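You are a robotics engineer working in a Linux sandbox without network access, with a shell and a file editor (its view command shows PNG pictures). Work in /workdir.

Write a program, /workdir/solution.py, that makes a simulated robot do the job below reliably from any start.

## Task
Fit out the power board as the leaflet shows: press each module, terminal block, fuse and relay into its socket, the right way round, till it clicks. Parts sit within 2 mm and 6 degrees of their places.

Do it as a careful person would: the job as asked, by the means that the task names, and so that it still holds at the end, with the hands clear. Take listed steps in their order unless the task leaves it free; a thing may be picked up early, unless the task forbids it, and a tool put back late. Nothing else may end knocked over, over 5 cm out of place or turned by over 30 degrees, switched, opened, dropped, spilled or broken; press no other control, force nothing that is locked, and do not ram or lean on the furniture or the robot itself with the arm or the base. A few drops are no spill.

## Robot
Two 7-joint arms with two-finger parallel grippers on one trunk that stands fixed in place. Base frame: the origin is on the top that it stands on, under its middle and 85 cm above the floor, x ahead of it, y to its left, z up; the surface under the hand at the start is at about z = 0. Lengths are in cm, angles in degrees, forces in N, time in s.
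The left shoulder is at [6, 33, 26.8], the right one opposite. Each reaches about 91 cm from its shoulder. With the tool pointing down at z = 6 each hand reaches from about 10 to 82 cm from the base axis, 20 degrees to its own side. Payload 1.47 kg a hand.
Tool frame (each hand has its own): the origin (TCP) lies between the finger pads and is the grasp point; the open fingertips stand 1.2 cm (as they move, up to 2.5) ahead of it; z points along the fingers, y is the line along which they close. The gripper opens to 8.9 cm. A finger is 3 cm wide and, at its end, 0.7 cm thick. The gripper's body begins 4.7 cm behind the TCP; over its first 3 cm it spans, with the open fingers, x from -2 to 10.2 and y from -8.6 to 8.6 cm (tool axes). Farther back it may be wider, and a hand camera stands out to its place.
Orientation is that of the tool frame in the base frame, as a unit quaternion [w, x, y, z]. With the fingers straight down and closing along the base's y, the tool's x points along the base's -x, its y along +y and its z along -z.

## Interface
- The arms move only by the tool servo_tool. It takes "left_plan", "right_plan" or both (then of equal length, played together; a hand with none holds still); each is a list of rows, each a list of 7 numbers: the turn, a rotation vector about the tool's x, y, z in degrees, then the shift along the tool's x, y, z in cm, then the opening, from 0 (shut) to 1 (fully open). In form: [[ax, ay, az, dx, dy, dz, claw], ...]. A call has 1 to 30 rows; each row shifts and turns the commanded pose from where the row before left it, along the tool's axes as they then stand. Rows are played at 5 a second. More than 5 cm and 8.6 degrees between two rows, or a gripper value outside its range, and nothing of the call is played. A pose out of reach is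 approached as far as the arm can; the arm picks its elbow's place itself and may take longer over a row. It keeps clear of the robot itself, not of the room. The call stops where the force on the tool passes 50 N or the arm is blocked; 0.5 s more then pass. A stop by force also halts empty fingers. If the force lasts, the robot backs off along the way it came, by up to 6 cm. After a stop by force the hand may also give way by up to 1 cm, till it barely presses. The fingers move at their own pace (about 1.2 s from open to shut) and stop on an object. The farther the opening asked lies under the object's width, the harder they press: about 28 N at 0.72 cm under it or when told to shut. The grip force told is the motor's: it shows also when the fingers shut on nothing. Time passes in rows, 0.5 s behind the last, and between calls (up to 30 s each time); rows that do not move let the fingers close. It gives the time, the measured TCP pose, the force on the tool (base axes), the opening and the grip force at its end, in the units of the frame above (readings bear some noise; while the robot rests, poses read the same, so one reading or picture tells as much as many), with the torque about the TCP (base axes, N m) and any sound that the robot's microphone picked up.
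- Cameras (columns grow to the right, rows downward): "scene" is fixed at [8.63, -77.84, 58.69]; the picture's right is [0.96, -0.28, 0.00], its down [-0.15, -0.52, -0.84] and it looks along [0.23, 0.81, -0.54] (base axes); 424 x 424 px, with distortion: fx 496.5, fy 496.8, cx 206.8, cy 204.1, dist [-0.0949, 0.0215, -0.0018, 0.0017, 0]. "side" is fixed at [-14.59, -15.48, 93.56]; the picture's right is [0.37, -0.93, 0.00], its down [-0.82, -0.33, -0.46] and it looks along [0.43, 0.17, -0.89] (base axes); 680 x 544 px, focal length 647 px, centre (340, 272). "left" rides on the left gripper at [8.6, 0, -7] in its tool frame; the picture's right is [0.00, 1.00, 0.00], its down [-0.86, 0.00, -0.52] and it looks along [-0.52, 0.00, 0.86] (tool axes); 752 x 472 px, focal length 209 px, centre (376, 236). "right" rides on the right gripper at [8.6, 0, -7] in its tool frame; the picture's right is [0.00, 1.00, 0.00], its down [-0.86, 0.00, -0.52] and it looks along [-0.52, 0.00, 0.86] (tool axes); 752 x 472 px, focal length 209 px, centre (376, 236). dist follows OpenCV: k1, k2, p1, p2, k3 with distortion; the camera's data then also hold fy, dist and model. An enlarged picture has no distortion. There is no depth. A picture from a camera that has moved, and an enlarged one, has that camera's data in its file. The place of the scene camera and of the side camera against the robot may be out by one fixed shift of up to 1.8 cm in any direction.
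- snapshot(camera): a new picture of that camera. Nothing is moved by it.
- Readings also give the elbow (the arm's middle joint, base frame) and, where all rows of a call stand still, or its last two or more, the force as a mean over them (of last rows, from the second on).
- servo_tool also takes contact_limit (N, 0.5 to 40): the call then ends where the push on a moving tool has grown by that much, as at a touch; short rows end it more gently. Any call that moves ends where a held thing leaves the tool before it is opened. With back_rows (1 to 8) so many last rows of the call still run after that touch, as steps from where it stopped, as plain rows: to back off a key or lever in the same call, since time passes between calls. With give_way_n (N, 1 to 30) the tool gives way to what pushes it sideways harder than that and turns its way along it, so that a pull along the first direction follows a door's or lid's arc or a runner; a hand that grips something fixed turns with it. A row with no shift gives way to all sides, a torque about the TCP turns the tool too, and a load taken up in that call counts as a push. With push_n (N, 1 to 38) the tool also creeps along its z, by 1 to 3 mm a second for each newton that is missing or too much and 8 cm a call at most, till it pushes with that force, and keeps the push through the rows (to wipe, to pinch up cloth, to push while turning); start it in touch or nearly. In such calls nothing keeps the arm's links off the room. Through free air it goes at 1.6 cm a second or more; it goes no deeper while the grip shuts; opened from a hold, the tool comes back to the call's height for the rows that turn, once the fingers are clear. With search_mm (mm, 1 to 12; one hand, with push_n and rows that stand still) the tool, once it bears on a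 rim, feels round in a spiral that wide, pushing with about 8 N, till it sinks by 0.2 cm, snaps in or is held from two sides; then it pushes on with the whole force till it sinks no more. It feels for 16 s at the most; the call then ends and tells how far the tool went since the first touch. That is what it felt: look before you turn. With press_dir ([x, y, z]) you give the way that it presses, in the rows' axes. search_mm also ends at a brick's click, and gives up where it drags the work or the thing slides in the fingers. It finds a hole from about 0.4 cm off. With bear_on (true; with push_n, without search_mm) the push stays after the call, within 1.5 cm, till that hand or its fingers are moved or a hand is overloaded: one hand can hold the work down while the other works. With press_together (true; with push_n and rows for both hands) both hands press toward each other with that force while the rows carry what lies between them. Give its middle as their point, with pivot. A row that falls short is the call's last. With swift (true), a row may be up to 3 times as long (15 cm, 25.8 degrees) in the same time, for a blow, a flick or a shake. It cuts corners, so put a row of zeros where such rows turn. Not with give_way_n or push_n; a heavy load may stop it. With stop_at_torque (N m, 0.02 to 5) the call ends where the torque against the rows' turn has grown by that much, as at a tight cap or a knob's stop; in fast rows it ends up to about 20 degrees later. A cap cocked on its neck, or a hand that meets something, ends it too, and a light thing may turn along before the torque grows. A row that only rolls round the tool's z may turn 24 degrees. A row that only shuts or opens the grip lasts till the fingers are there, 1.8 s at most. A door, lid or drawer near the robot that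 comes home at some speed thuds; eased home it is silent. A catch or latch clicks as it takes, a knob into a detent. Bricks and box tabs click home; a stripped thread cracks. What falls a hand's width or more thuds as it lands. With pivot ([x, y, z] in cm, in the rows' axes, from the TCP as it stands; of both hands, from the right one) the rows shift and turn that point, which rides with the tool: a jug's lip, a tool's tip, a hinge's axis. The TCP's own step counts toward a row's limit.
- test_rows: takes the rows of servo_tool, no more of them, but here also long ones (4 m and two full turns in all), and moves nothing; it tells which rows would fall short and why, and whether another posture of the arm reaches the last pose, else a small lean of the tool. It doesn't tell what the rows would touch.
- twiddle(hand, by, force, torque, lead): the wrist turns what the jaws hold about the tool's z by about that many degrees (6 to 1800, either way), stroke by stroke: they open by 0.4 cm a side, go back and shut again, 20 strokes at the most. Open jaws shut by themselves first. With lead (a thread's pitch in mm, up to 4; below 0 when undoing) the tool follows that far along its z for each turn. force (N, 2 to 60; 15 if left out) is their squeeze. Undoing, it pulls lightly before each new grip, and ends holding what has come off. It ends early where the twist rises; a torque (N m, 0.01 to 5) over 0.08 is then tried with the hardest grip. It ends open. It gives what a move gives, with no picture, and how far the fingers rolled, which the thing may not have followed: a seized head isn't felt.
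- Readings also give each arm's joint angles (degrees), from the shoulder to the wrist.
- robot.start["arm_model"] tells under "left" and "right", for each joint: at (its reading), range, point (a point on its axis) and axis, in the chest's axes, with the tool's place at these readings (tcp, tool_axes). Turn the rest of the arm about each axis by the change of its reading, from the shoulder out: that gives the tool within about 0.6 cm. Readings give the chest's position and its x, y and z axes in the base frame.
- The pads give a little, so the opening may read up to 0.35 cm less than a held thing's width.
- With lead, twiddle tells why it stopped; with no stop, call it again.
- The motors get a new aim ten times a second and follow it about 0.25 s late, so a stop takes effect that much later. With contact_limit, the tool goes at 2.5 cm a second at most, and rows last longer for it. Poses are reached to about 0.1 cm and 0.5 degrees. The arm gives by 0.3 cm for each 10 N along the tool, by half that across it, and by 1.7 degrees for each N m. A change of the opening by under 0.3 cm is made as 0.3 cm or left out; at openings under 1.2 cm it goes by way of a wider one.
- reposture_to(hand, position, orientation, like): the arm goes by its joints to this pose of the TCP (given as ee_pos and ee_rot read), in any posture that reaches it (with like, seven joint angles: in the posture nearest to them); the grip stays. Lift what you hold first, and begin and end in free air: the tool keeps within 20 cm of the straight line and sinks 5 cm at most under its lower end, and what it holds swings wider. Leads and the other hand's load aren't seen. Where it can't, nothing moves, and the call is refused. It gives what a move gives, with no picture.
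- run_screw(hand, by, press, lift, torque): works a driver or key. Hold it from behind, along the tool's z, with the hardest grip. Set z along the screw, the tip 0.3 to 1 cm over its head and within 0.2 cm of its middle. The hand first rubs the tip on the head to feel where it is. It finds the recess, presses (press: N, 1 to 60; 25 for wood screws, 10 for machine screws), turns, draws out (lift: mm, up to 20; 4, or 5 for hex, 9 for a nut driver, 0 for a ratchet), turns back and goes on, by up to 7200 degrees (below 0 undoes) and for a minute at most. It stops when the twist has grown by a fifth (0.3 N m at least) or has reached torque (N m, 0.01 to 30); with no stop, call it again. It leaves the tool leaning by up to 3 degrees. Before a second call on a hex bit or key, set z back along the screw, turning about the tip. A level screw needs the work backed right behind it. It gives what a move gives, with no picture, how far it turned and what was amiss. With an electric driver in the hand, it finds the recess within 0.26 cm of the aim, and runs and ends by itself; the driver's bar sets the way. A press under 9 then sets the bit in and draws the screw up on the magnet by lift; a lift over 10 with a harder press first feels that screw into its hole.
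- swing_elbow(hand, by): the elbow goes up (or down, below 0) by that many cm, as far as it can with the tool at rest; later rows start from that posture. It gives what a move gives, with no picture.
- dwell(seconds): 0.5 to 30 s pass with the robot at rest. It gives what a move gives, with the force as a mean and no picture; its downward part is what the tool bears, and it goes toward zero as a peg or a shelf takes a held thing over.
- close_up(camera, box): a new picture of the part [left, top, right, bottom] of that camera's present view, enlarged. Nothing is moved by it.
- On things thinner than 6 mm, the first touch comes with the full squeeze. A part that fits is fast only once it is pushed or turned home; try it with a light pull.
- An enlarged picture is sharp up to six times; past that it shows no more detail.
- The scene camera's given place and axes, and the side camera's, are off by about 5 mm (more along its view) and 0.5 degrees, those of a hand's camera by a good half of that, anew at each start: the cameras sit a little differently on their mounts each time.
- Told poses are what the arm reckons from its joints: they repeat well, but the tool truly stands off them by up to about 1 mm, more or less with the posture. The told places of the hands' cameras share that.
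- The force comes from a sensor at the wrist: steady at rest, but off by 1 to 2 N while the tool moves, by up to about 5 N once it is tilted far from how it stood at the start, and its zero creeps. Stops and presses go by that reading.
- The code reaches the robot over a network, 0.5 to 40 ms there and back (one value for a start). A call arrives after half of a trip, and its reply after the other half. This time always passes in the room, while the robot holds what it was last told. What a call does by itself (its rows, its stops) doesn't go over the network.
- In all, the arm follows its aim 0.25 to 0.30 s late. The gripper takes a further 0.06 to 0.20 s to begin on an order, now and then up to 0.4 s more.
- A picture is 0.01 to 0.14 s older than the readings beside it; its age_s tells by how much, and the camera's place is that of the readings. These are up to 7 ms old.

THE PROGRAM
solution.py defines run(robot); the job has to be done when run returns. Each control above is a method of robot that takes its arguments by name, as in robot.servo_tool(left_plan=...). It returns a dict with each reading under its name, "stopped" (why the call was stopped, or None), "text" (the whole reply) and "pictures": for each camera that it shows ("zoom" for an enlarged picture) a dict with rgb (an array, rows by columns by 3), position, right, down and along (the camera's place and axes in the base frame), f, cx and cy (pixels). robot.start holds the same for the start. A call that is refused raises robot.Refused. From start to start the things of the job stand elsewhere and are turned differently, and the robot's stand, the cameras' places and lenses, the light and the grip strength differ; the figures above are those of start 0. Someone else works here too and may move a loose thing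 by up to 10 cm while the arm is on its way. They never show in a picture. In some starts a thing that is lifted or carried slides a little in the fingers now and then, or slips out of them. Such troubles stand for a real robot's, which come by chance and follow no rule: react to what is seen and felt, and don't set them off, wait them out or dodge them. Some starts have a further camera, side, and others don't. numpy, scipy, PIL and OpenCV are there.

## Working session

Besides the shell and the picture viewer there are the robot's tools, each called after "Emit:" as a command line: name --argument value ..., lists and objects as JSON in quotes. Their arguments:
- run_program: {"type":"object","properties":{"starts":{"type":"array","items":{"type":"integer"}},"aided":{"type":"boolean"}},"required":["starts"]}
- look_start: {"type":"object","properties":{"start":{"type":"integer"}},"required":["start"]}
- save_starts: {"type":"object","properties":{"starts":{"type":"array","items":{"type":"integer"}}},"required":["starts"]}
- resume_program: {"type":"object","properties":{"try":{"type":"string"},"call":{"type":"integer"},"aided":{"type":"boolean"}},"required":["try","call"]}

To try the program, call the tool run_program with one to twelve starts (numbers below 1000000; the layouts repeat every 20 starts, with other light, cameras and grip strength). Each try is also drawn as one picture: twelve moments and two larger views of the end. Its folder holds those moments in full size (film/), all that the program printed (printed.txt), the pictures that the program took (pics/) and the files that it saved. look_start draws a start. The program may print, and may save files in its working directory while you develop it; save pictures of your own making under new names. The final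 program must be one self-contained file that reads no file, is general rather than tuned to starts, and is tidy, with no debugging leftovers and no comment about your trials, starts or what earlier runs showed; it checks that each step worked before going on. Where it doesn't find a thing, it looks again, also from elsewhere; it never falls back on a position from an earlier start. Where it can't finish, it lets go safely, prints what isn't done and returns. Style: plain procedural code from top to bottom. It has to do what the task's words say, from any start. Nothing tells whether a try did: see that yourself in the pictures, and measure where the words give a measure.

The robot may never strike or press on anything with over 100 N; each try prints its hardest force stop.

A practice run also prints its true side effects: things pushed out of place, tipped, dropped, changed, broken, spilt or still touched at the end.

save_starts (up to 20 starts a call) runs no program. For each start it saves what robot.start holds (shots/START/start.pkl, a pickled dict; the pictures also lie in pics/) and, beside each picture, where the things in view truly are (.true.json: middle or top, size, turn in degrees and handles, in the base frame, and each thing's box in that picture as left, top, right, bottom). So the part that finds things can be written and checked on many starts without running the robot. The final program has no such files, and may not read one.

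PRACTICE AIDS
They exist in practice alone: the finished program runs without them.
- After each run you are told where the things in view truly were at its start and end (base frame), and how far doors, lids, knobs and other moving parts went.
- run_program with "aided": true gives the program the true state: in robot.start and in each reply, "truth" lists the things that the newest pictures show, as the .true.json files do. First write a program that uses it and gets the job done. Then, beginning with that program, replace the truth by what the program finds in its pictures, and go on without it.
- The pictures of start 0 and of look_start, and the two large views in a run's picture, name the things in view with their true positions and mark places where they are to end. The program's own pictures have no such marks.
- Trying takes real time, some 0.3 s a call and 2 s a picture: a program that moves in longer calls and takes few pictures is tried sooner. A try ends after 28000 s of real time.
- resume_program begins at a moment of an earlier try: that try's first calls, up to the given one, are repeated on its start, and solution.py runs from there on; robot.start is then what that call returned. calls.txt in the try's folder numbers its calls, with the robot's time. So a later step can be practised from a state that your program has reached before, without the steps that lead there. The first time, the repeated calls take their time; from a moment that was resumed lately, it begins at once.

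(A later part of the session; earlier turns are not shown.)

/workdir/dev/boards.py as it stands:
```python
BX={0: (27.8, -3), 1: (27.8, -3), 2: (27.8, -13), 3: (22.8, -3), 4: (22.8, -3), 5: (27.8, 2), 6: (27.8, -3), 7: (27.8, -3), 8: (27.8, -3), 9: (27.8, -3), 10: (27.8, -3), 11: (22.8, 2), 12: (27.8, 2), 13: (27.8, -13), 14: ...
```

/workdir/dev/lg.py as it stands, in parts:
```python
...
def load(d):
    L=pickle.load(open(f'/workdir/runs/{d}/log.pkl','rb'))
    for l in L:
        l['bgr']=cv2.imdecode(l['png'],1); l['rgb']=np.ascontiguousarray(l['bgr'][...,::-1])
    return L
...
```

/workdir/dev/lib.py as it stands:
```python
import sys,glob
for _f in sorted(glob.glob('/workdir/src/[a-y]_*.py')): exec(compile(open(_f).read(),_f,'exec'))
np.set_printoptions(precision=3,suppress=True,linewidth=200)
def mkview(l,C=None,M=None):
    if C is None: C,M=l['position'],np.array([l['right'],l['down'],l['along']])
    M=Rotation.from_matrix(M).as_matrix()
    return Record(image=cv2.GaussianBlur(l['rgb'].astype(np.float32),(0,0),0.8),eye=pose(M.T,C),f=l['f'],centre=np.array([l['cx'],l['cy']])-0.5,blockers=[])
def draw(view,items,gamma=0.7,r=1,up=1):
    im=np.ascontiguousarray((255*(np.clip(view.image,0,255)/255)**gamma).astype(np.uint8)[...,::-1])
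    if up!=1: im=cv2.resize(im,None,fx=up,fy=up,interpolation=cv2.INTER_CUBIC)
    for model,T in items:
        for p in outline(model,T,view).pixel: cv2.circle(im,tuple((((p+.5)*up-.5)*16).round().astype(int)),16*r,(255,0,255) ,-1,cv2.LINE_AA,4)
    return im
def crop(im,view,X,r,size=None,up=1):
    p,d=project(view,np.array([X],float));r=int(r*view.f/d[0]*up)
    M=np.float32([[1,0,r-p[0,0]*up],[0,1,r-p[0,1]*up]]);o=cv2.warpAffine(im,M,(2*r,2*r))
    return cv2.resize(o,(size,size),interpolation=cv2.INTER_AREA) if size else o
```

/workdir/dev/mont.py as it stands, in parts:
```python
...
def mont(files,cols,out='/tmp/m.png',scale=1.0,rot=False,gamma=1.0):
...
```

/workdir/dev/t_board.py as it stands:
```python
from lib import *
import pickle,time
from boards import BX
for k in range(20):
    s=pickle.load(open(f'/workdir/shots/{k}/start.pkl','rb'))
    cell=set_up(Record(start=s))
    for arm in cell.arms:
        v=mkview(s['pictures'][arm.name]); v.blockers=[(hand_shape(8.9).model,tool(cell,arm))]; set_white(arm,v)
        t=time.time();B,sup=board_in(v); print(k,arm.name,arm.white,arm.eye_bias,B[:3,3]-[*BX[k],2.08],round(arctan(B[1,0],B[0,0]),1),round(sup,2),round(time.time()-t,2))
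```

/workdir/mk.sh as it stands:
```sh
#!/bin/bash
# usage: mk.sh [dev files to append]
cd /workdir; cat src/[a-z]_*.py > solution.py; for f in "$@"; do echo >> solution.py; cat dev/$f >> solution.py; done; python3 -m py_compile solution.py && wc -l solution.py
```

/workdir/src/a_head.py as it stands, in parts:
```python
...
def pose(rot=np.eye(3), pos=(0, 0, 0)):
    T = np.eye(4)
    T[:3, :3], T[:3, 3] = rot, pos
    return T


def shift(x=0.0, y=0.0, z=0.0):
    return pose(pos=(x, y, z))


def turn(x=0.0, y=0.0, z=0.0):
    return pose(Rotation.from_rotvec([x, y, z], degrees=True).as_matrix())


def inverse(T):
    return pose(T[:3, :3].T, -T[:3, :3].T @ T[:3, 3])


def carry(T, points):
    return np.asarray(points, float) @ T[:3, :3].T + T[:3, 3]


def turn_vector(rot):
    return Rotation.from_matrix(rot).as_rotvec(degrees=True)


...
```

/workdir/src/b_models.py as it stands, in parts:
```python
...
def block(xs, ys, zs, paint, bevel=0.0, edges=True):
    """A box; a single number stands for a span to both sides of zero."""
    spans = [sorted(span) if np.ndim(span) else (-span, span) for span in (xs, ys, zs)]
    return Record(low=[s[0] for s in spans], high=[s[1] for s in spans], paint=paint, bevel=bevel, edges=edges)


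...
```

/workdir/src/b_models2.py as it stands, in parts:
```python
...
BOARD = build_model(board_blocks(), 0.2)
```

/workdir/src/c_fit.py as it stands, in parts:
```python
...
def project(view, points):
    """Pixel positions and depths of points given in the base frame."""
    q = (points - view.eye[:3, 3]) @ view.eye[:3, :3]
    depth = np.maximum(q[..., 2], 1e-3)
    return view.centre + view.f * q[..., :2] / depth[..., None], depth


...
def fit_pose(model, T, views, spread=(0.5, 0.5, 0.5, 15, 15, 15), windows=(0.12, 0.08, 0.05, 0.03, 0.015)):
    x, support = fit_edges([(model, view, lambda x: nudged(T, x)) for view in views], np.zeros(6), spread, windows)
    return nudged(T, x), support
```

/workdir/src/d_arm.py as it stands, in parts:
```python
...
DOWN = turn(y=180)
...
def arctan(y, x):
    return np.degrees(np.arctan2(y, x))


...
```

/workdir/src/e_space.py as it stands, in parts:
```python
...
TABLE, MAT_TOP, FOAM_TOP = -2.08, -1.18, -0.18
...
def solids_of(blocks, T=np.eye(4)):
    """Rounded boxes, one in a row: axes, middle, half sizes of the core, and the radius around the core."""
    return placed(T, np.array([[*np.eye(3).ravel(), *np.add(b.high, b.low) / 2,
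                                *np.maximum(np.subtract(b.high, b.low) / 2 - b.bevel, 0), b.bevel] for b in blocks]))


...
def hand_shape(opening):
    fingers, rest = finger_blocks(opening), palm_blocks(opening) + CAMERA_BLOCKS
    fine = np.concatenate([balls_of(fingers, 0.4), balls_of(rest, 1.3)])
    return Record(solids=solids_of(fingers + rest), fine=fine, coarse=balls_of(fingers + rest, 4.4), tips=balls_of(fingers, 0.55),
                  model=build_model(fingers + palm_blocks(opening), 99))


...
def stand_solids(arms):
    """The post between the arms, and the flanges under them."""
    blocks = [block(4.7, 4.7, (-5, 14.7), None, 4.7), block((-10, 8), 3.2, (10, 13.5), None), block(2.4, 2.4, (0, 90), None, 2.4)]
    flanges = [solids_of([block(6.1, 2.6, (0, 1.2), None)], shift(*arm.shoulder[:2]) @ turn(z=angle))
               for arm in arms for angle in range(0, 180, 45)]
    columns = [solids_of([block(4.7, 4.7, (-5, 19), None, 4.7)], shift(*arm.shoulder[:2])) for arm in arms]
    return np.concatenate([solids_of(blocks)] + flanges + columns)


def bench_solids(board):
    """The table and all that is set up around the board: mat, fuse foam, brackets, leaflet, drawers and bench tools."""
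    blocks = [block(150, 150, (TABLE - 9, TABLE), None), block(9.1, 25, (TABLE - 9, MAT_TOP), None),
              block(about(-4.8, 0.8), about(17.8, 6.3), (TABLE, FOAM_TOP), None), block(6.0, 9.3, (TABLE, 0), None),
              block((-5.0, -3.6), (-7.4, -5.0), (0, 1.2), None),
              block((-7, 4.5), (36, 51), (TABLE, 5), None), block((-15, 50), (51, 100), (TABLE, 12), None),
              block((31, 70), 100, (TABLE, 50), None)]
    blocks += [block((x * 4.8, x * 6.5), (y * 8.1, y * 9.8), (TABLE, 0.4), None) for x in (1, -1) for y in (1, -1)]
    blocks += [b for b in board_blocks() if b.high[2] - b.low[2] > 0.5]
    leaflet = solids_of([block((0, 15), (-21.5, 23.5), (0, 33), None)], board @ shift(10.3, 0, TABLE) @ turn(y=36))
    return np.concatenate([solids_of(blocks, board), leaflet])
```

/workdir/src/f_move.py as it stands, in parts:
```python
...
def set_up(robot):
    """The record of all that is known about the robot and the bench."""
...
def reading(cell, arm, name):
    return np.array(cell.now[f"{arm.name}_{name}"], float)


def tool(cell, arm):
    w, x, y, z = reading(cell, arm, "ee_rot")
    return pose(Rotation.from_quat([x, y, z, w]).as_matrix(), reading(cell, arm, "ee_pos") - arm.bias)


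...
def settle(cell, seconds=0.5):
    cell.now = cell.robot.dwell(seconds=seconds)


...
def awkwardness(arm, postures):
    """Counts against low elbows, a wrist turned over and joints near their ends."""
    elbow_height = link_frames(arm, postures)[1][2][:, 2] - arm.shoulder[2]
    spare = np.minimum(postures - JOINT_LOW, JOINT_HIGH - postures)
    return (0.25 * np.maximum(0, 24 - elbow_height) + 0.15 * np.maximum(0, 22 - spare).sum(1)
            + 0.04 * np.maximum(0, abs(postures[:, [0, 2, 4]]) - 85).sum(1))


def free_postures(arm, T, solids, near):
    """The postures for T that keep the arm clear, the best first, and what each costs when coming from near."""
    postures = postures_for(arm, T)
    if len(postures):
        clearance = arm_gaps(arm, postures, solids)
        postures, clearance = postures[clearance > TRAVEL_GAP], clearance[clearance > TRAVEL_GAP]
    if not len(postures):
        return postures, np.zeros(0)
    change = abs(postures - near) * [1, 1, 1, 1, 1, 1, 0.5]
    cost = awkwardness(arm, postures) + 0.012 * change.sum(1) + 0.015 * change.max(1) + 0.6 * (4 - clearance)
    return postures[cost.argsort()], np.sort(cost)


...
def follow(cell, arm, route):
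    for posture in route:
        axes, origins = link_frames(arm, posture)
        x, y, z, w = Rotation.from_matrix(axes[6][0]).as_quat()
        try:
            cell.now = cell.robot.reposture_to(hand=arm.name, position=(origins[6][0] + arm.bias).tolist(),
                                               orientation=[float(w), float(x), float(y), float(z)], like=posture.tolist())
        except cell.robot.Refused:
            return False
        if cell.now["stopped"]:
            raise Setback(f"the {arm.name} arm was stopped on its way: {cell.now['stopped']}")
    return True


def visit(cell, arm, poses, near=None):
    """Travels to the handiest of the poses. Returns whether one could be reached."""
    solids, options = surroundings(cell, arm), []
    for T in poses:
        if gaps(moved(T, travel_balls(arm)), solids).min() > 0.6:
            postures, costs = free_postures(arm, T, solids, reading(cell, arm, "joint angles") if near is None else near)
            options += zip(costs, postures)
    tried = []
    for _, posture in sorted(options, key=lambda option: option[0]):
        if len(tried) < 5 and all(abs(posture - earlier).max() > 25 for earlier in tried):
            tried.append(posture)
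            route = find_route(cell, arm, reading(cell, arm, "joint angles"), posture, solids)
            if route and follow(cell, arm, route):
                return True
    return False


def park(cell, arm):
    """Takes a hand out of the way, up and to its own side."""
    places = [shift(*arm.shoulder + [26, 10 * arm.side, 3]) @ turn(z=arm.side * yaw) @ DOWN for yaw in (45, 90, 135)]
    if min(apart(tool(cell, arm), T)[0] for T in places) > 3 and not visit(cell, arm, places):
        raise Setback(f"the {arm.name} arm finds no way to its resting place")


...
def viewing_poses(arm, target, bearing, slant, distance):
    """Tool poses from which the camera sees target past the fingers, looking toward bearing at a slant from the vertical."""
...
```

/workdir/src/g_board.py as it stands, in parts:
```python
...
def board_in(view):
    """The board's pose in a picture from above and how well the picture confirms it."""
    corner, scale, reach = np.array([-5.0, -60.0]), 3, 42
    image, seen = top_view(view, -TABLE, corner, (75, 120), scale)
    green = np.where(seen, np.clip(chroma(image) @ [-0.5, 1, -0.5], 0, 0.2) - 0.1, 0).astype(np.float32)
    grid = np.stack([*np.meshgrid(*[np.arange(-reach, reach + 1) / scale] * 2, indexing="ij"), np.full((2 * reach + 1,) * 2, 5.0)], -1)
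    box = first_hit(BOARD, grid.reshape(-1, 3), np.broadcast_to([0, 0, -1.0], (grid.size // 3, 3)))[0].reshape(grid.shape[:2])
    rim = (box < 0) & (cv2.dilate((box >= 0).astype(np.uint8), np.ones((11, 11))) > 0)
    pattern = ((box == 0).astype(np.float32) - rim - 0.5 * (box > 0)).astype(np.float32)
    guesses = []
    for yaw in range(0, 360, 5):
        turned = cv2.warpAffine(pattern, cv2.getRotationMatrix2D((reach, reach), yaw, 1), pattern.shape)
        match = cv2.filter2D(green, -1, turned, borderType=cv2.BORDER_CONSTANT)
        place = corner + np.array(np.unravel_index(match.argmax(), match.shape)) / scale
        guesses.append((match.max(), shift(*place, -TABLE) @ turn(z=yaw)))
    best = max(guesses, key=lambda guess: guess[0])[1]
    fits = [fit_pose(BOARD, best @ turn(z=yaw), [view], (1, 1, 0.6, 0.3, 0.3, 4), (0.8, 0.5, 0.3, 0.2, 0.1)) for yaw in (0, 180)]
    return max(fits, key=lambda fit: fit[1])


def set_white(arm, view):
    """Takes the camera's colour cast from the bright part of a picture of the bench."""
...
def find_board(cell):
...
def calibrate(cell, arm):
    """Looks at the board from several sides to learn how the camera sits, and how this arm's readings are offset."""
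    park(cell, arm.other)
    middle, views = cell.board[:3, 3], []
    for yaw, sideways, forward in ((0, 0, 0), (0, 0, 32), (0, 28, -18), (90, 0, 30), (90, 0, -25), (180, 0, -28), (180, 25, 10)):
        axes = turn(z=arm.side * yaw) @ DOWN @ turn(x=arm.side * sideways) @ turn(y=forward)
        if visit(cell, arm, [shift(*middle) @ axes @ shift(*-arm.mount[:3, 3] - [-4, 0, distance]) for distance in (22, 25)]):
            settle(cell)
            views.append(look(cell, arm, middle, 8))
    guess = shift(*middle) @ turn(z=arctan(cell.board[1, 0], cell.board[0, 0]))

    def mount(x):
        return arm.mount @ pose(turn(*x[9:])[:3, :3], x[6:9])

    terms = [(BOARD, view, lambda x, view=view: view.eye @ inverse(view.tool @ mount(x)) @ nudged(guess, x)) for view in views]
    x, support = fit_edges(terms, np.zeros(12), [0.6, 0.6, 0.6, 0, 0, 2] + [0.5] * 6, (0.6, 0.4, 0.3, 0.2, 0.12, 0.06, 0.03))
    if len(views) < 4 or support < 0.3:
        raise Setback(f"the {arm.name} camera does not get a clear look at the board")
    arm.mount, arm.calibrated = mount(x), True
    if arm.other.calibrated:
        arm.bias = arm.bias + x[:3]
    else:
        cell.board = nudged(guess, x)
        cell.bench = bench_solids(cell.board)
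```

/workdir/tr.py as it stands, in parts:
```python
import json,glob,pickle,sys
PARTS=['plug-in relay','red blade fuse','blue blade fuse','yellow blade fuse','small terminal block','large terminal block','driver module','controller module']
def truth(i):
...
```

```bash
cd /workdir; python3 - <<'EOF'
s=open('/workdir/src/g_board.py').read()
old=s[s.index("    guesses = []\n"):s.index("    return max(fits")]
new='''    yaws = np.arange(0, 360, 5.0)
    match = np.array([cv2.filter2D(green, -1, cv2.warpAffine(pattern, cv2.getRotationMatrix2D((reach, reach), yaw, 1), pattern.shape),
                                   borderType=cv2.BORDER_CONSTANT) for yaw in yaws])
    fits = []
    for _ in range(3):
        k, row, column = np.unravel_index(match.argmax(), match.shape)
        match[:, max(row - 30, 0):row + 30, max(column - 30, 0):column + 30] = -np.inf
        guess = shift(*corner + np.array([row, column]) / scale, -TABLE) @ turn(z=yaws[k])
        fits += [fit_pose(BOARD, guess @ turn(z=yaw), [view], (1, 1, 0.6, 0.3, 0.3, 4), (0.8, 0.5, 0.3, 0.2, 0.1)) for yaw in (0, 180)]
'''
s=s.replace(old,new); open('/workdir/src/g_board.py','w').write(s)
EOF
cd dev; python3 t_board.py | awk '$(NF-1)<0.4' ; cat > devlog.py <<'EOF'
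import pickle,time
np.set_printoptions(precision=2,suppress=True,linewidth=200)
LOG=[]; TAG=['']
_look=look
def look(cell,arm,target,half):
    real=cell.robot; got={}
    class Spy:
        start=real.start
        def close_up(self,**k): got['r']=real.close_up(**k); return got['r']
    cell.robot=Spy()
    try: v=_look(cell,arm,target,half)
    finally: cell.robot=real
    p=got['r']['pictures']['zoom']; import sys
    v.number=len(LOG)
    LOG.append(dict(tag=TAG[0],caller=sys._getframe(1).f_code.co_name,hand=arm.name,t=cell.now['t'],png=cv2.imencode('.png',p['rgb'][...,::-1])[1],tool=v.tool,eye=v.eye,f=v.f,centre=v.centre,white=arm.white.copy(),opening=arm.opening,target=np.array(target),
        truth=got['r'].get('truth'),mount=arm.mount.copy(),bias=arm.bias.copy(),board=cell.board,other=(tool(cell,arm.other),arm.other.opening,reading(cell,arm.other,'joint angles')),joints=reading(cell,arm,'joint angles')))
    return v
_follow=follow
def follow(cell,arm,route):
    t=cell.now['t']; q=[reading(cell,arm,'joint angles')]+list(route); want=sum(0.9+abs(a-b).max()/52 for a,b in zip(q,q[1:]))
    ok=_follow(cell,arm,route)
    if not ok or len(route)>1 or cell.now['t']-t>want+1.5: print('   route',arm.name,'ok',ok,'legs',len(route),'took %.1f want %.1f'%(cell.now['t']-t,want),'at t',t)
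    return ok
def save_log(): pickle.dump(LOG,open('log.pkl','wb'))
EOF
cat > x2.py <<'EOF'
NAMES=['controller module','driver module','large terminal block','small terminal block','red blade fuse','blue blade fuse','yellow blade fuse','plug-in relay']
def run(robot):
    try:
        cell=set_up(robot); find_board(cell); print('board',cell.board[:3,3])
        truth=robot.start['truth']; truth=truth['things'] if isinstance(truth,dict) else truth
        for arm in cell.arms:
            TAG[0]='calib'
            if not arm.calibrated and arm.other.calibrated: park(cell,arm.other)
            calibrate(cell,arm); M=inverse(NOMINAL_MOUNT)@arm.mount
            print(arm.name,'t',cell.now['t'],cell.board[:3,3],'bias',arm.bias,'mount',M[:3,3],turn_vector(M[:3,:3]))
            TAG[0]='survey'
            for y in (12,28):
                X=carry(cell.board,(-3,arm.side*y,TABLE))
                if visit(cell,arm,[shift(X[0],X[1],28)@turn(z=a)@DOWN for a in(0,arm.side*15)]):
                    settle(cell); v=look(cell,arm,X,19)
                    if arm.side==1 and y==12: set_white(arm,v)
            for t in truth:
                if t['name'] in NAMES and (NAMES.index(t['name'])>3)==(arm.side==1):
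                    X=np.array(t['centre']); TAG[0]=t['name']+str(t['centre']); n=0
                    b0=arctan(X[1]-arm.shoulder[1],X[0]-arm.shoulder[0])
                    for b in (-120,0,120):
                        for db,slant,dist in((0,32,20),(25,32,20),(-25,32,20),(0,20,22),(50,25,22),(-50,25,22)):
                            if visit(cell,arm,viewing_poses(arm,X,b0+b+db,slant,dist)): settle(cell); look(cell,arm,X,3); n+=1; break
                    if n<3: print(t['name'],'views',n)
    finally: save_log()
EOF
cd ..; ./mk.sh devlog.py x2.py
```

```text
3 right [1.03  1.016 0.953] [-0.163  0.02   0.068] [ 21.324 -17.648   0.369] -105.3 0.1 0.49
11 right [0.987 0.998 1.014] [ 0.082 -0.105  0.055] [20.764  7.301  0.158] 140.4 0.1 0.5
12 left [0.998 1.003 0.996] [ 0.007  0.116 -0.004] [ 0.252  4.8   -0.077] 179.8 0.34 0.42
14 left [0.989 1.029 0.98 ] [ 0.041 -0.075 -0.039] [ 7.237  5.152 -0.087] -175.9 0.23 0.45
18 right [1.005 1.    0.995] [0.045 0.184 0.048] [ 13.016 -13.921   0.231] 0.3 0.13 0.55
18 left [0.991 0.99  1.018] [-0.029 -0.095 -0.029] [ 16.959 -14.816  -0.266] 102.2 0.08 0.52
879 solution.py
```

Emit:
run_program --starts '[0,3]' --aided true

```text
start 0: the program ran to its end; ended at 154 s after 144 calls; force stops 0; side effects: none; picture: runs/008_start0/film.png
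truly, at the start (base frame, cm): plug-in relay middle [30.0, 19.3, 2.7], turned 167.0 degrees; plug-in relay middle [31.4, 11.4, 2.7], turned 0.0 degrees; red blade fuse middle [17.0, 11.9, 0.9], turned -111.0 degrees; blue blade fuse middle [19.7, 10.1, 1.1], turned 24.0 degrees; yellow blade fuse middle [24.4, 18.0, 1.6], turned -95.0 degrees; small terminal block middle [19.9, -31.7, 1.0], turned -151.0 degrees; large terminal block middle [21.3, -15.8, 1.9], turned 164.0 degrees; driver module middle [33.2, -33.7, 1.0], turned -137.0 degrees; controller module middle [33.5, -19.8, 1.6], turned 83.0 degrees; relays drawer middle [66.9, 20.8, 30.7], slid to 0.0 (shut 0.0, open 11.8); boards drawer middle [66.8, 17.9, 35.0], slid to 0.0 (shut 0.0, open 11.8); fifth-lowest-row far-left drawer middle [66.9, 20.8, 26.2], slid to 0.0 (shut 0.0, open 11.8); terminals drawer middle [66.9, 14.9, 30.7], slid to 0.0 (shut 0.0, open 11.8); micro servo middle [65.8, 20.8, 21.1], turned -98.0 degrees; fifth-lowest-row second-from-left drawer middle [66.9, 14.9, 26.2], slid to 0.0 (shut 0.0, open 11.8); fourth-lowest-row far-left drawer middle [66.9, 20.8, 21.7], slid to 0.0 (shut 0.0, open 11.8)
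truly, at the end (base frame, cm): plug-in relay middle [30.0, 19.3, 2.7], turned 167.0 degrees; plug-in relay middle [31.4, 11.4, 2.7], turned 0.0 degrees; red blade fuse middle [17.0, 11.9, 0.9], turned -111.0 degrees; blue blade fuse middle [19.7, 10.1, 1.1], turned 24.0 degrees; yellow blade fuse middle [24.4, 18.0, 1.6], turned -95.0 degrees; small terminal block middle [19.9, -31.7, 1.0], turned -151.0 degrees; large terminal block middle [21.3, -15.8, 1.9], turned 164.0 degrees; driver module middle [33.2, -33.7, 1.0], turned -137.0 degrees; controller module middle [33.5, -19.8, 1.6], turned 83.0 degrees; power board middle [27.8, -3.0, 2.1], turned -90.0 degrees; grey project board middle [27.8, -3.0, 1.0], turned -90.0 degrees; power board leaflet middle [49.5, -3.0, 13.3], turned -89.0 degrees; battery pack middle [29.1, 36.2, 4.6], turned -90.0 degrees; sweep button middle [23.7, 35.8, 3.3], slid to -0.0 (shut 0.0, open 0.3); servo tester switch middle [23.7, 39.4, 3.2], turned to -12.0 degrees (shut -12.0, open 12.0); servo tester middle [26.5, 40.0, 3.5], turned -90.0 degrees
truly, parts that move: relays drawer slides from 0 (shut) to 118 (open) mm: 0 at the start, 0 to 0 on the way, 0 at the end; boards drawer slides from 0 (shut) to 118 (open) mm: 0 at the start, 0 to 0 on the way, 0 at the end; fifth-lowest-row far-left drawer slides from 0 (shut) to 118 (open) mm: 0 at the start, 0 to 0 on the way, 0 at the end; terminals drawer slides from 0 (shut) to 118 (open) mm: 0 at the start, 0 to 0 on the way, 0 at the end; fifth-lowest-row second-from-left drawer slides from 0 (shut) to 118 (open) mm: 0 at the start, 0 to 0 on the way, 0 at the end; fourth-lowest-row far-left drawer slides from 0 (shut) to 118 (open) mm: 0 at the start, 0 to 0 on the way, 0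 at the end; servo horn turns from -92 (shut) to 92 (open) degrees: -0 at the start, -0 to -0 on the way, -0 at the end; servo angle dial turns from -90 (shut) to 90 (open) degrees: -0 at the start, -0 to -0 on the way, -0 at the end
board [28.02 -2.68  2.07]
   route right ok True legs 2 took 4.5 want 4.5 at t 9.3
   route right ok True legs 2 took 4.2 want 4.3 at t 18.2
right t 29.2 [27.85 -3.    2.13] bias [0. 0. 0.] mount [-0.09  0.01 -0.13] [ 0.21 -0.55  0.42]
   route right ok True legs 2 took 2.9 want 2.4 at t 57.0
   route right ok True legs 2 took 3.4 want 2.8 at t 66.3
left t 102.2 [27.85 -3.    2.13] bias [-0.04 -0.01  0.02] mount [-0.15  0.09  0.02] [ 0.15 -0.03  0.54]

start 3: the program ran to its end; ended at 178 s after 161 calls; force stops 0; side effects: none; picture: runs/008_start3/film.png
truly, at the start (base frame, cm): plug-in relay middle [29.8, 18.2, 2.7], turned 108.0 degrees; plug-in relay middle [27.7, 10.5, 2.7], turned -175.0 degrees; red blade fuse middle [20.1, 12.8, 1.1], turned 61.0 degrees; blue blade fuse middle [5.1, 7.3, 0.2], turned -39.0 degrees; yellow blade fuse middle [17.5, 24.1, 0.2], turned -91.0 degrees; small terminal block middle [9.8, -19.6, 1.0], turned 26.0 degrees; large terminal block middle [20.5, -17.0, 1.9], turned 154.0 degrees; driver module middle [27.3, -32.7, 1.0], turned 5.0 degrees; controller module middle [26.2, -17.8, 1.6], turned -96.0 degrees; fifth-lowest-row seventh-from-left drawer middle [61.9, -14.9, 26.2], slid to 0.0 (shut 0.0, open 11.8); fifth-lowest-row far-right drawer middle [61.4, -20.9, 26.2], slid to 0.4 (shut 0.0, open 11.8); nuts drawer middle [61.9, -14.9, 30.7], slid to 0.0 (shut 0.0, open 11.8); motors drawer middle [61.8, -20.9, 30.7], slid to 0.0 (shut 0.0, open 11.8);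 fourth-lowest-row seventh-from-left drawer middle [61.9, -14.9, 21.7], slid to 0.0 (shut 0.0, open 11.8); proto drawer middle [61.8, -17.9, 35.0], slid to 0.0 (shut 0.0, open 11.8); fourth-lowest-row far-right drawer middle [61.8, -20.9, 21.7], slid to 0.0 (shut 0.0, open 11.8)
truly, at the end (base frame, cm): plug-in relay middle [29.8, 18.2, 2.7], turned 108.0 degrees; plug-in relay middle [27.7, 10.5, 2.7], turned -175.0 degrees; red blade fuse middle [20.1, 12.8, 1.1], turned 61.0 degrees; blue blade fuse middle [5.1, 7.3, 0.2], turned -39.0 degrees; yellow blade fuse middle [17.5, 24.1, 0.2], turned -91.0 degrees; small terminal block middle [9.8, -19.6, 1.0], turned 26.0 degrees; large terminal block middle [20.5, -17.0, 1.9], turned 154.0 degrees; driver module middle [27.3, -32.7, 1.0], turned 5.0 degrees; controller module middle [26.2, -17.8, 1.6], turned -96.0 degrees; power board middle [22.8, -3.0, 2.1], turned -90.0 degrees; grey project board middle [22.8, -3.0, 1.0], turned -90.0 degrees; sweep button middle [18.7, 35.8, 3.3], slid to -0.0 (shut 0.0, open 0.3); battery pack middle [24.1, 36.2, 4.6], turned -90.0 degrees; servo tester switch middle [18.7, 39.4, 3.2], turned to -12.0 degrees (shut -12.0, open 12.0); servo tester middle [21.5, 40.0, 3.5], turned -90.0 degrees; servo angle dial middle [19.1, 43.8, 3.9], turned to -0.0 degrees (shut -90.0, open 90.0)
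truly, parts that move: fifth-lowest-row seventh-from-left drawer slides from 0 (shut) to 118 (open) mm: 0 at the start, 0 to 0 on the way, 0 at the end; fifth-lowest-row far-right drawer slides from 0 (shut) to 118 (open) mm: 4 at the start, 4 to 4 on the way, 4 at the end; nuts drawer slides from 0 (shut) to 118 (open) mm: 0 at the start, 0 to 0 on the way, 0 at the end; motors drawer slides from 0 (shut) to 118 (open) mm: 0 at the start, 0 to 0 on the way, 0 at the end; fourth-lowest-row seventh-from-left drawer slides from 0 (shut) to 118 (open) mm: 0 at the start, 0 to 0 on the way, 0 at the end; proto drawer slides from 0 (shut) to 118 (open) mm: 0 at the start, 0 to 0 on the way, 0 at the end; fourth-lowest-row far-right drawer slides from 0 (shut) to 118 (open) mm: 0 at the start, 0 to 0 on the way, 0 at the end; bolts drawer slides from 0 (shut) to 118 (open) mm: 0 at the start, 0 to 0 on the way, 0 at the end
board [22.9  -2.81  2.25]
   route right ok True legs 2 took 4.7 want 4.7 at t 10.4
   route right ok True legs 2 took 4.1 want 4.2 at t 19.2
right t 30.0 [22.84 -3.03  2.06] bias [0. 0. 0.] mount [-0.09 -0.22  0.04] [-0.08 -0.12 -0.08]
   route right ok True legs 2 took 3.9 want 3.2 at t 65.5
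left t 99.2 [22.84 -3.03  2.06] bias [-0.09  0.    0.06] mount [ 0.03 -0.04 -0.58] [-0.12  0.1  -0.53]
   route left ok True legs 2 took 2.9 want 3.0 at t 138.4
   route left ok False legs 2 took 2.2 want 7.1 at t 142.3
   route left ok False legs 1 took 0.0 want 4.8 at t 144.5
   route left ok False legs 1 took 0.0 want 5.4 at t 144.5
   route left ok False legs 1 took 0.0 want 4.4 at t 144.5
   route left ok False legs 1 took 0.0 want 5.6 at t 144.5
   route left ok False legs 3 took 0.0 want 7.1 at t 147.6
   route left ok False legs 5 took 8.9 want 13.3 at t 147.6
   route left ok False legs 6 took 0.0 want 13.5 at t 156.5
   route left ok True legs 5 took 14.9 want 10.8 at t 156.5
```

```bash
cd /workdir/dev; cat >> lib.py <<'EOF'
def load2(run):
    import pickle
    L=pickle.load(open(f'/workdir/runs/{run}/log.pkl','rb')); V=[]
    for k,l in enumerate(L):
        bgr=cv2.imdecode(l['png'],1)
        V.append(Record(**{**l,'bgr':bgr,'number':k},image=cv2.GaussianBlur(bgr[...,::-1].astype(np.float32),(0,0),0.8)/l['white'].astype(np.float32),blockers=[(hand_shape(round(l['opening'],1)).model,l['tool'])]))
    return V
def show(v,g=.65): return np.ascontiguousarray((255*(v.bgr/255.)**g).astype(np.uint8))
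def wires(im,v,solids,col=(0,255,0)):
    for r in solids:
        T=pose(r[:9].reshape(3,3),r[9:12]); h=r[12:15]+r[15]
        c=np.array(list(itertools.product(*zip(-h,h))),float)
        for i in range(8):
            for j in (1,2,4):
                if not i&j:
                    p,d=project(v,carry(T,np.linspace(c[i],c[i|j],30)))
                    for k in range(29):
                        if min(d[k],d[k+1])>2 and abs(p[k:k+2]).max()<5000: cv2.line(im,tuple(p[k].round().astype(int)),tuple(p[k+1].round().astype(int)),col,1,cv2.LINE_AA)
EOF
sed -i 's/block((0, 15), (-21.5, 23.5), (0, 33), None)\], board @ shift(10.3, 0, TABLE) @ turn(y=36))/block((0, 15), (-21.5, 23.5), (0, 30.2), None)], board @ shift(10.3, 0, TABLE) @ turn(y=26))/' ../src/e_space.py
cat > /tmp/a.py <<'EOF'
import sys; sys.path.insert(0,'/workdir/dev')
from lib import *; from mont import mont
import pickle
V=load2('008_start3'); print([(v.number,v.tag[:9]) for v in V]); print(V[0].truth is None)
out=[]
for k in(6,14):
    s=pickle.load(open(f'/workdir/shots/{k}/start.pkl','rb')); l=s['pictures']['side']; v=mkview(l); im=np.ascontiguousarray(l['rgb'][...,::-1]); wires(im,v,bench_solids(shift(27.8,-3,2.08))[-1:]); out.append(im[:472])
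for v in V:
    if v.tag=='survey': im=show(v); wires(im,v,bench_solids(v.board)[[1,2,3,5]]); out.append(im)
mont(out,2)
EOF
python3 /tmp/a.py
```

```text
[(0, ''), (1, 'calib'), (2, 'calib'), (3, 'calib'), (4, 'calib'), (5, 'calib'), (6, 'calib'), (7, 'calib'), (8, 'survey'), (9, 'survey'), (10, 'small ter'), (11, 'small ter'), (12, 'small ter'), (13, 'large ter'), (14, 'large ter'), (15, 'large ter'), (16, 'driver mo'), (17, 'driver mo'), (18, 'driver mo'), (19, 'controlle'), (20, 'controlle'), (21, 'controlle'), (22, 'calib'), (23, 'calib'), (24, 'calib'), (25, 'calib'), (26, 'calib'), (27, 'calib'), (28, 'calib'), (29, 'survey'), (30, 'survey'), (31, 'plug-in r'), (32, 'plug-in r'), (33, 'plug-in r'), (34, 'plug-in r'), (35, 'plug-in r'), (36, 'plug-in r'), (37, 'red blade'), (38, 'red blade'), (39, 'red blade'), (40, 'blue blad'), (41, 'blue blad'), (42, 'blue blad'), (43, 'yellow bl'), (44, 'yellow bl'), (45, 'yellow bl')]
False
```

View /tmp/m.png

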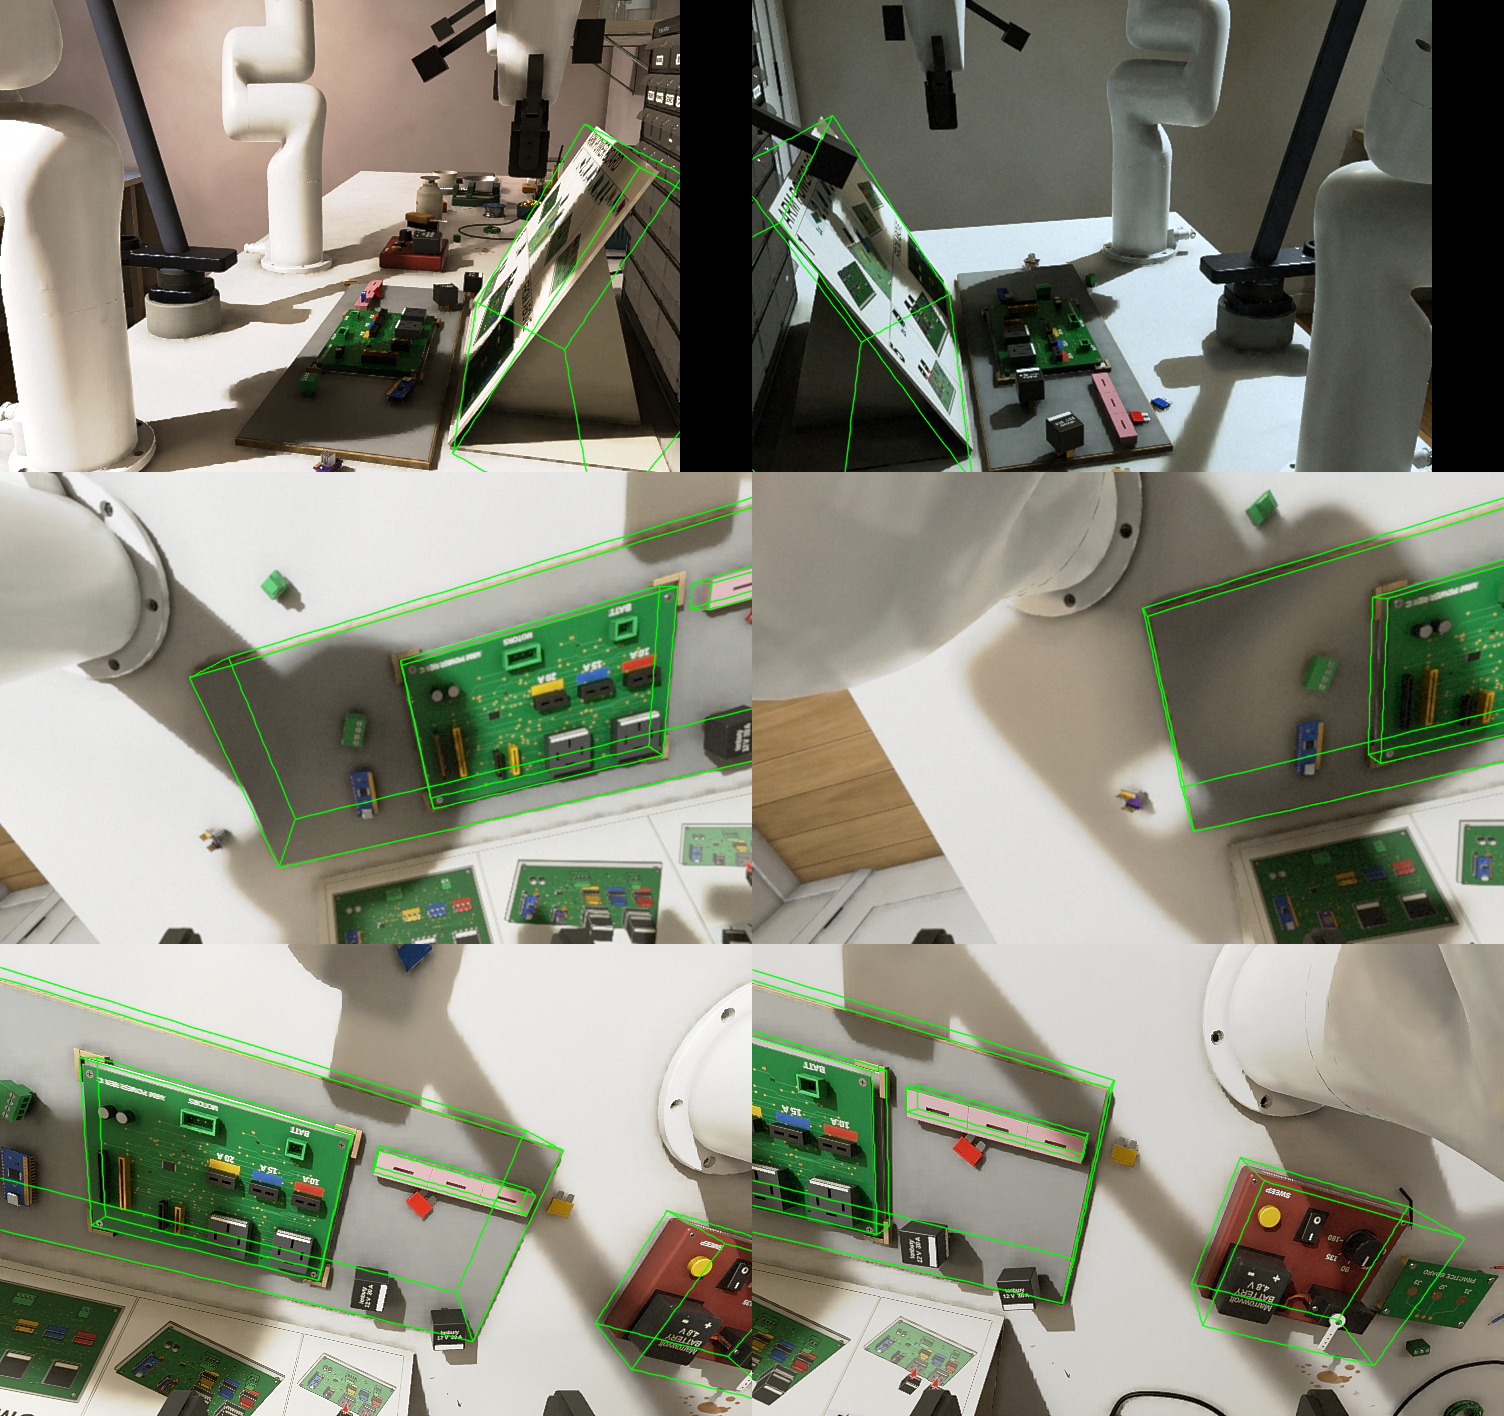

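```bash
cd /workdir/dev; cat > /tmp/a.py <<'EOF'
import sys; sys.path.insert(0,'/workdir/dev')
from lib import *; from mont import mont
out=[]
for run in('008_start3','008_start0'):
  for v in load2(run):
    if '[' in v.tag: out.append(crop(show(v),v,v.target,2.7,170))
mont(out,9)
EOF
python3 /tmp/a.py
```

```text
(no output)
```

View /tmp/m.png

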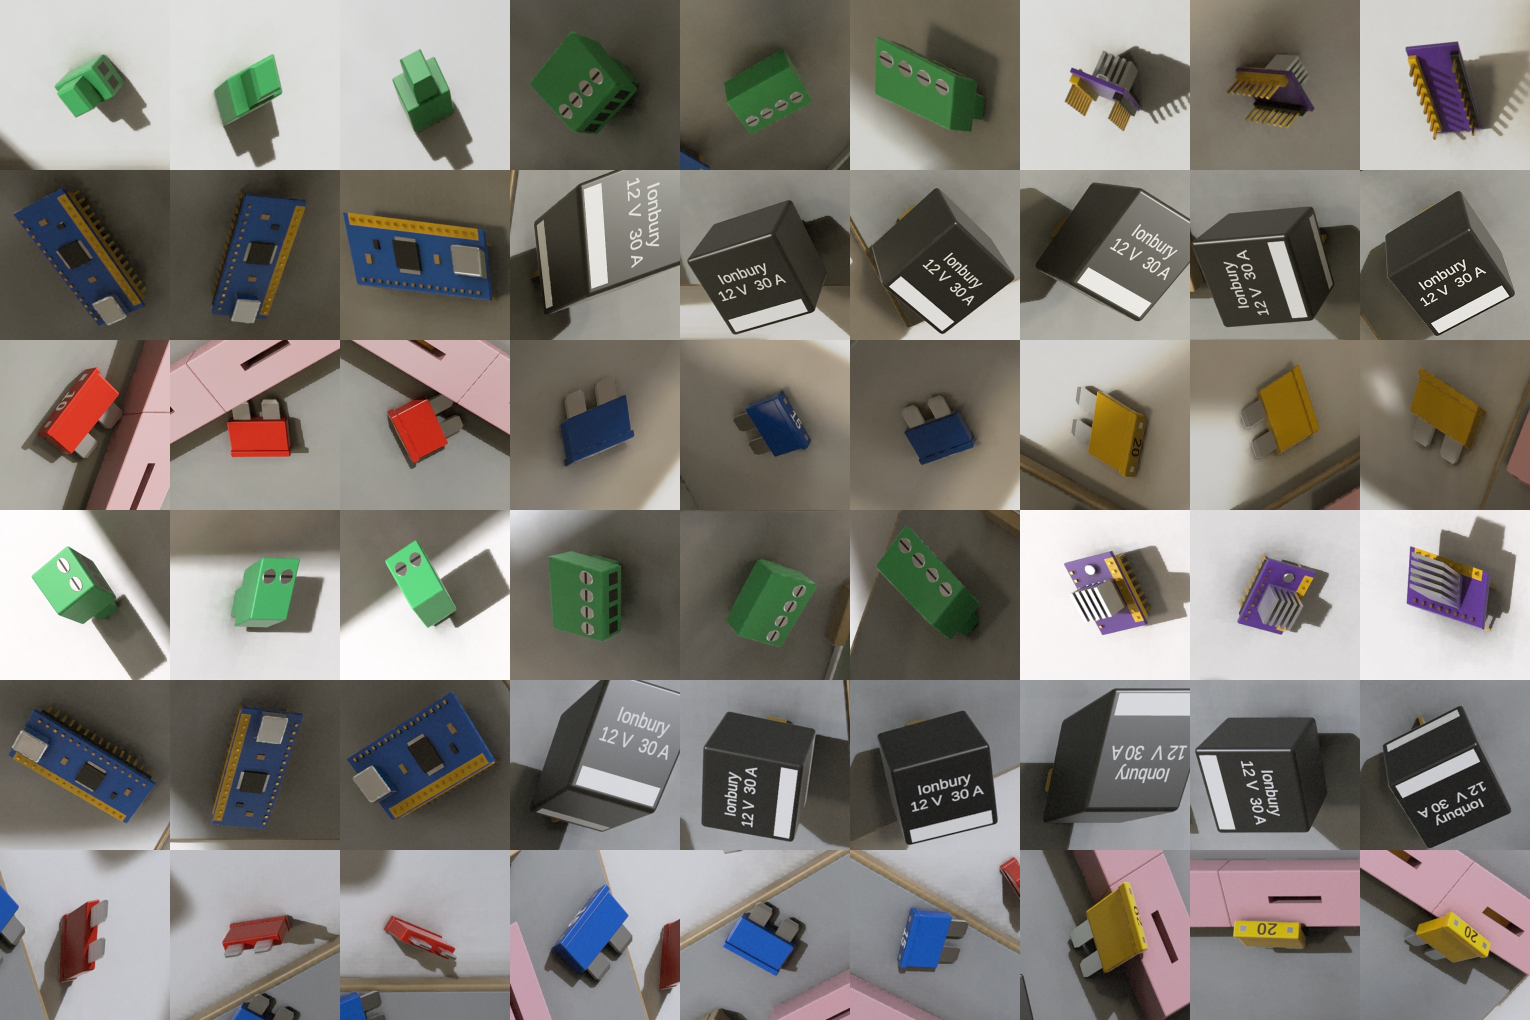

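```bash
cd /workdir; python3 - <<'EOF'
s=open('src/e_space.py').read()
s=s.replace('''(10, 13.5), None), block(2.4, 2.4, (0, 90), None, 2.4)]
''','''(10, 13.5), None)]
    post = solids_of([block(2.4, 2.4, (-3, 80), None, 2.4)], shift(z=12) @ turn(y=-12))
''').replace("[solids_of(blocks)] + flanges","[solids_of(blocks), post] + flanges")
open('src/e_space.py','w').write(s)
s=open('src/f_move.py').read()
s=s.replace('''def visit(cell, arm, poses, near=None):
    """Travels to the handiest of the poses. Returns whether one could be reached."""''','''def visit(cell, arm, poses, near=None, worst=40.0):
    """Travels to the handiest of the poses, in a posture no more awkward than worst. Returns whether it got there."""''')
s=s.replace("            options += zip(costs, postures)\n","            options += [(cost, q) for cost, q, awkward in zip(costs, postures, awkwardness(arm, postures)) if awkward < worst]\n")
s=s.replace("    if not len(postures):\n        return postures, np.zeros(0)","    if not len(postures):\n        return np.zeros((0, 7)), np.zeros(0)")
s=s.replace("        except cell.robot.Refused:\n            return False","        except cell.robot.Refused as refusal:\n            cell.refusal = refusal\n            return False")
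open('src/f_move.py','w').write(s)
s=open('dev/devlog.py').read()
s=s.replace("'at t',t)","'at t',t,'' if ok else (str(cell.refusal)[:200],q))")
open('dev/devlog.py','w').write(s)
s=open('dev/x2.py').read()
old=s[s.index("            for y in (12,28)"):s.index("            for t in truth")]
s=s.replace(old,'''            for y in (11,30):
                X=carry(cell.board,(0,arm.side*y,TABLE))
                if visit(cell,arm,[shift(x,X[1],28)@DOWN@turn(y=8) for x in(21,23,25)]):
                    settle(cell)
                    for x in (10,X[0]+2): v=look(cell,arm,(x,X[1],0),11.5)
''').replace("viewing_poses(arm,X,b0+b+db,slant,dist))","viewing_poses(arm,X,b0+b+db,slant,dist),worst=5)")
open('dev/x2.py','w').write(s)
s=open('src/g_board.py').read()
s=s.replace("            views.append(look(cell, arm, middle, 8))\n","            if not views:\n                set_white(arm, look(cell, arm, middle, 20))\n            views.append(look(cell, arm, middle, 8))\n")
open('src/g_board.py','w').write(s)
EOF
./mk.sh devlog.py x2.py
```

```text
883 solution.py
```

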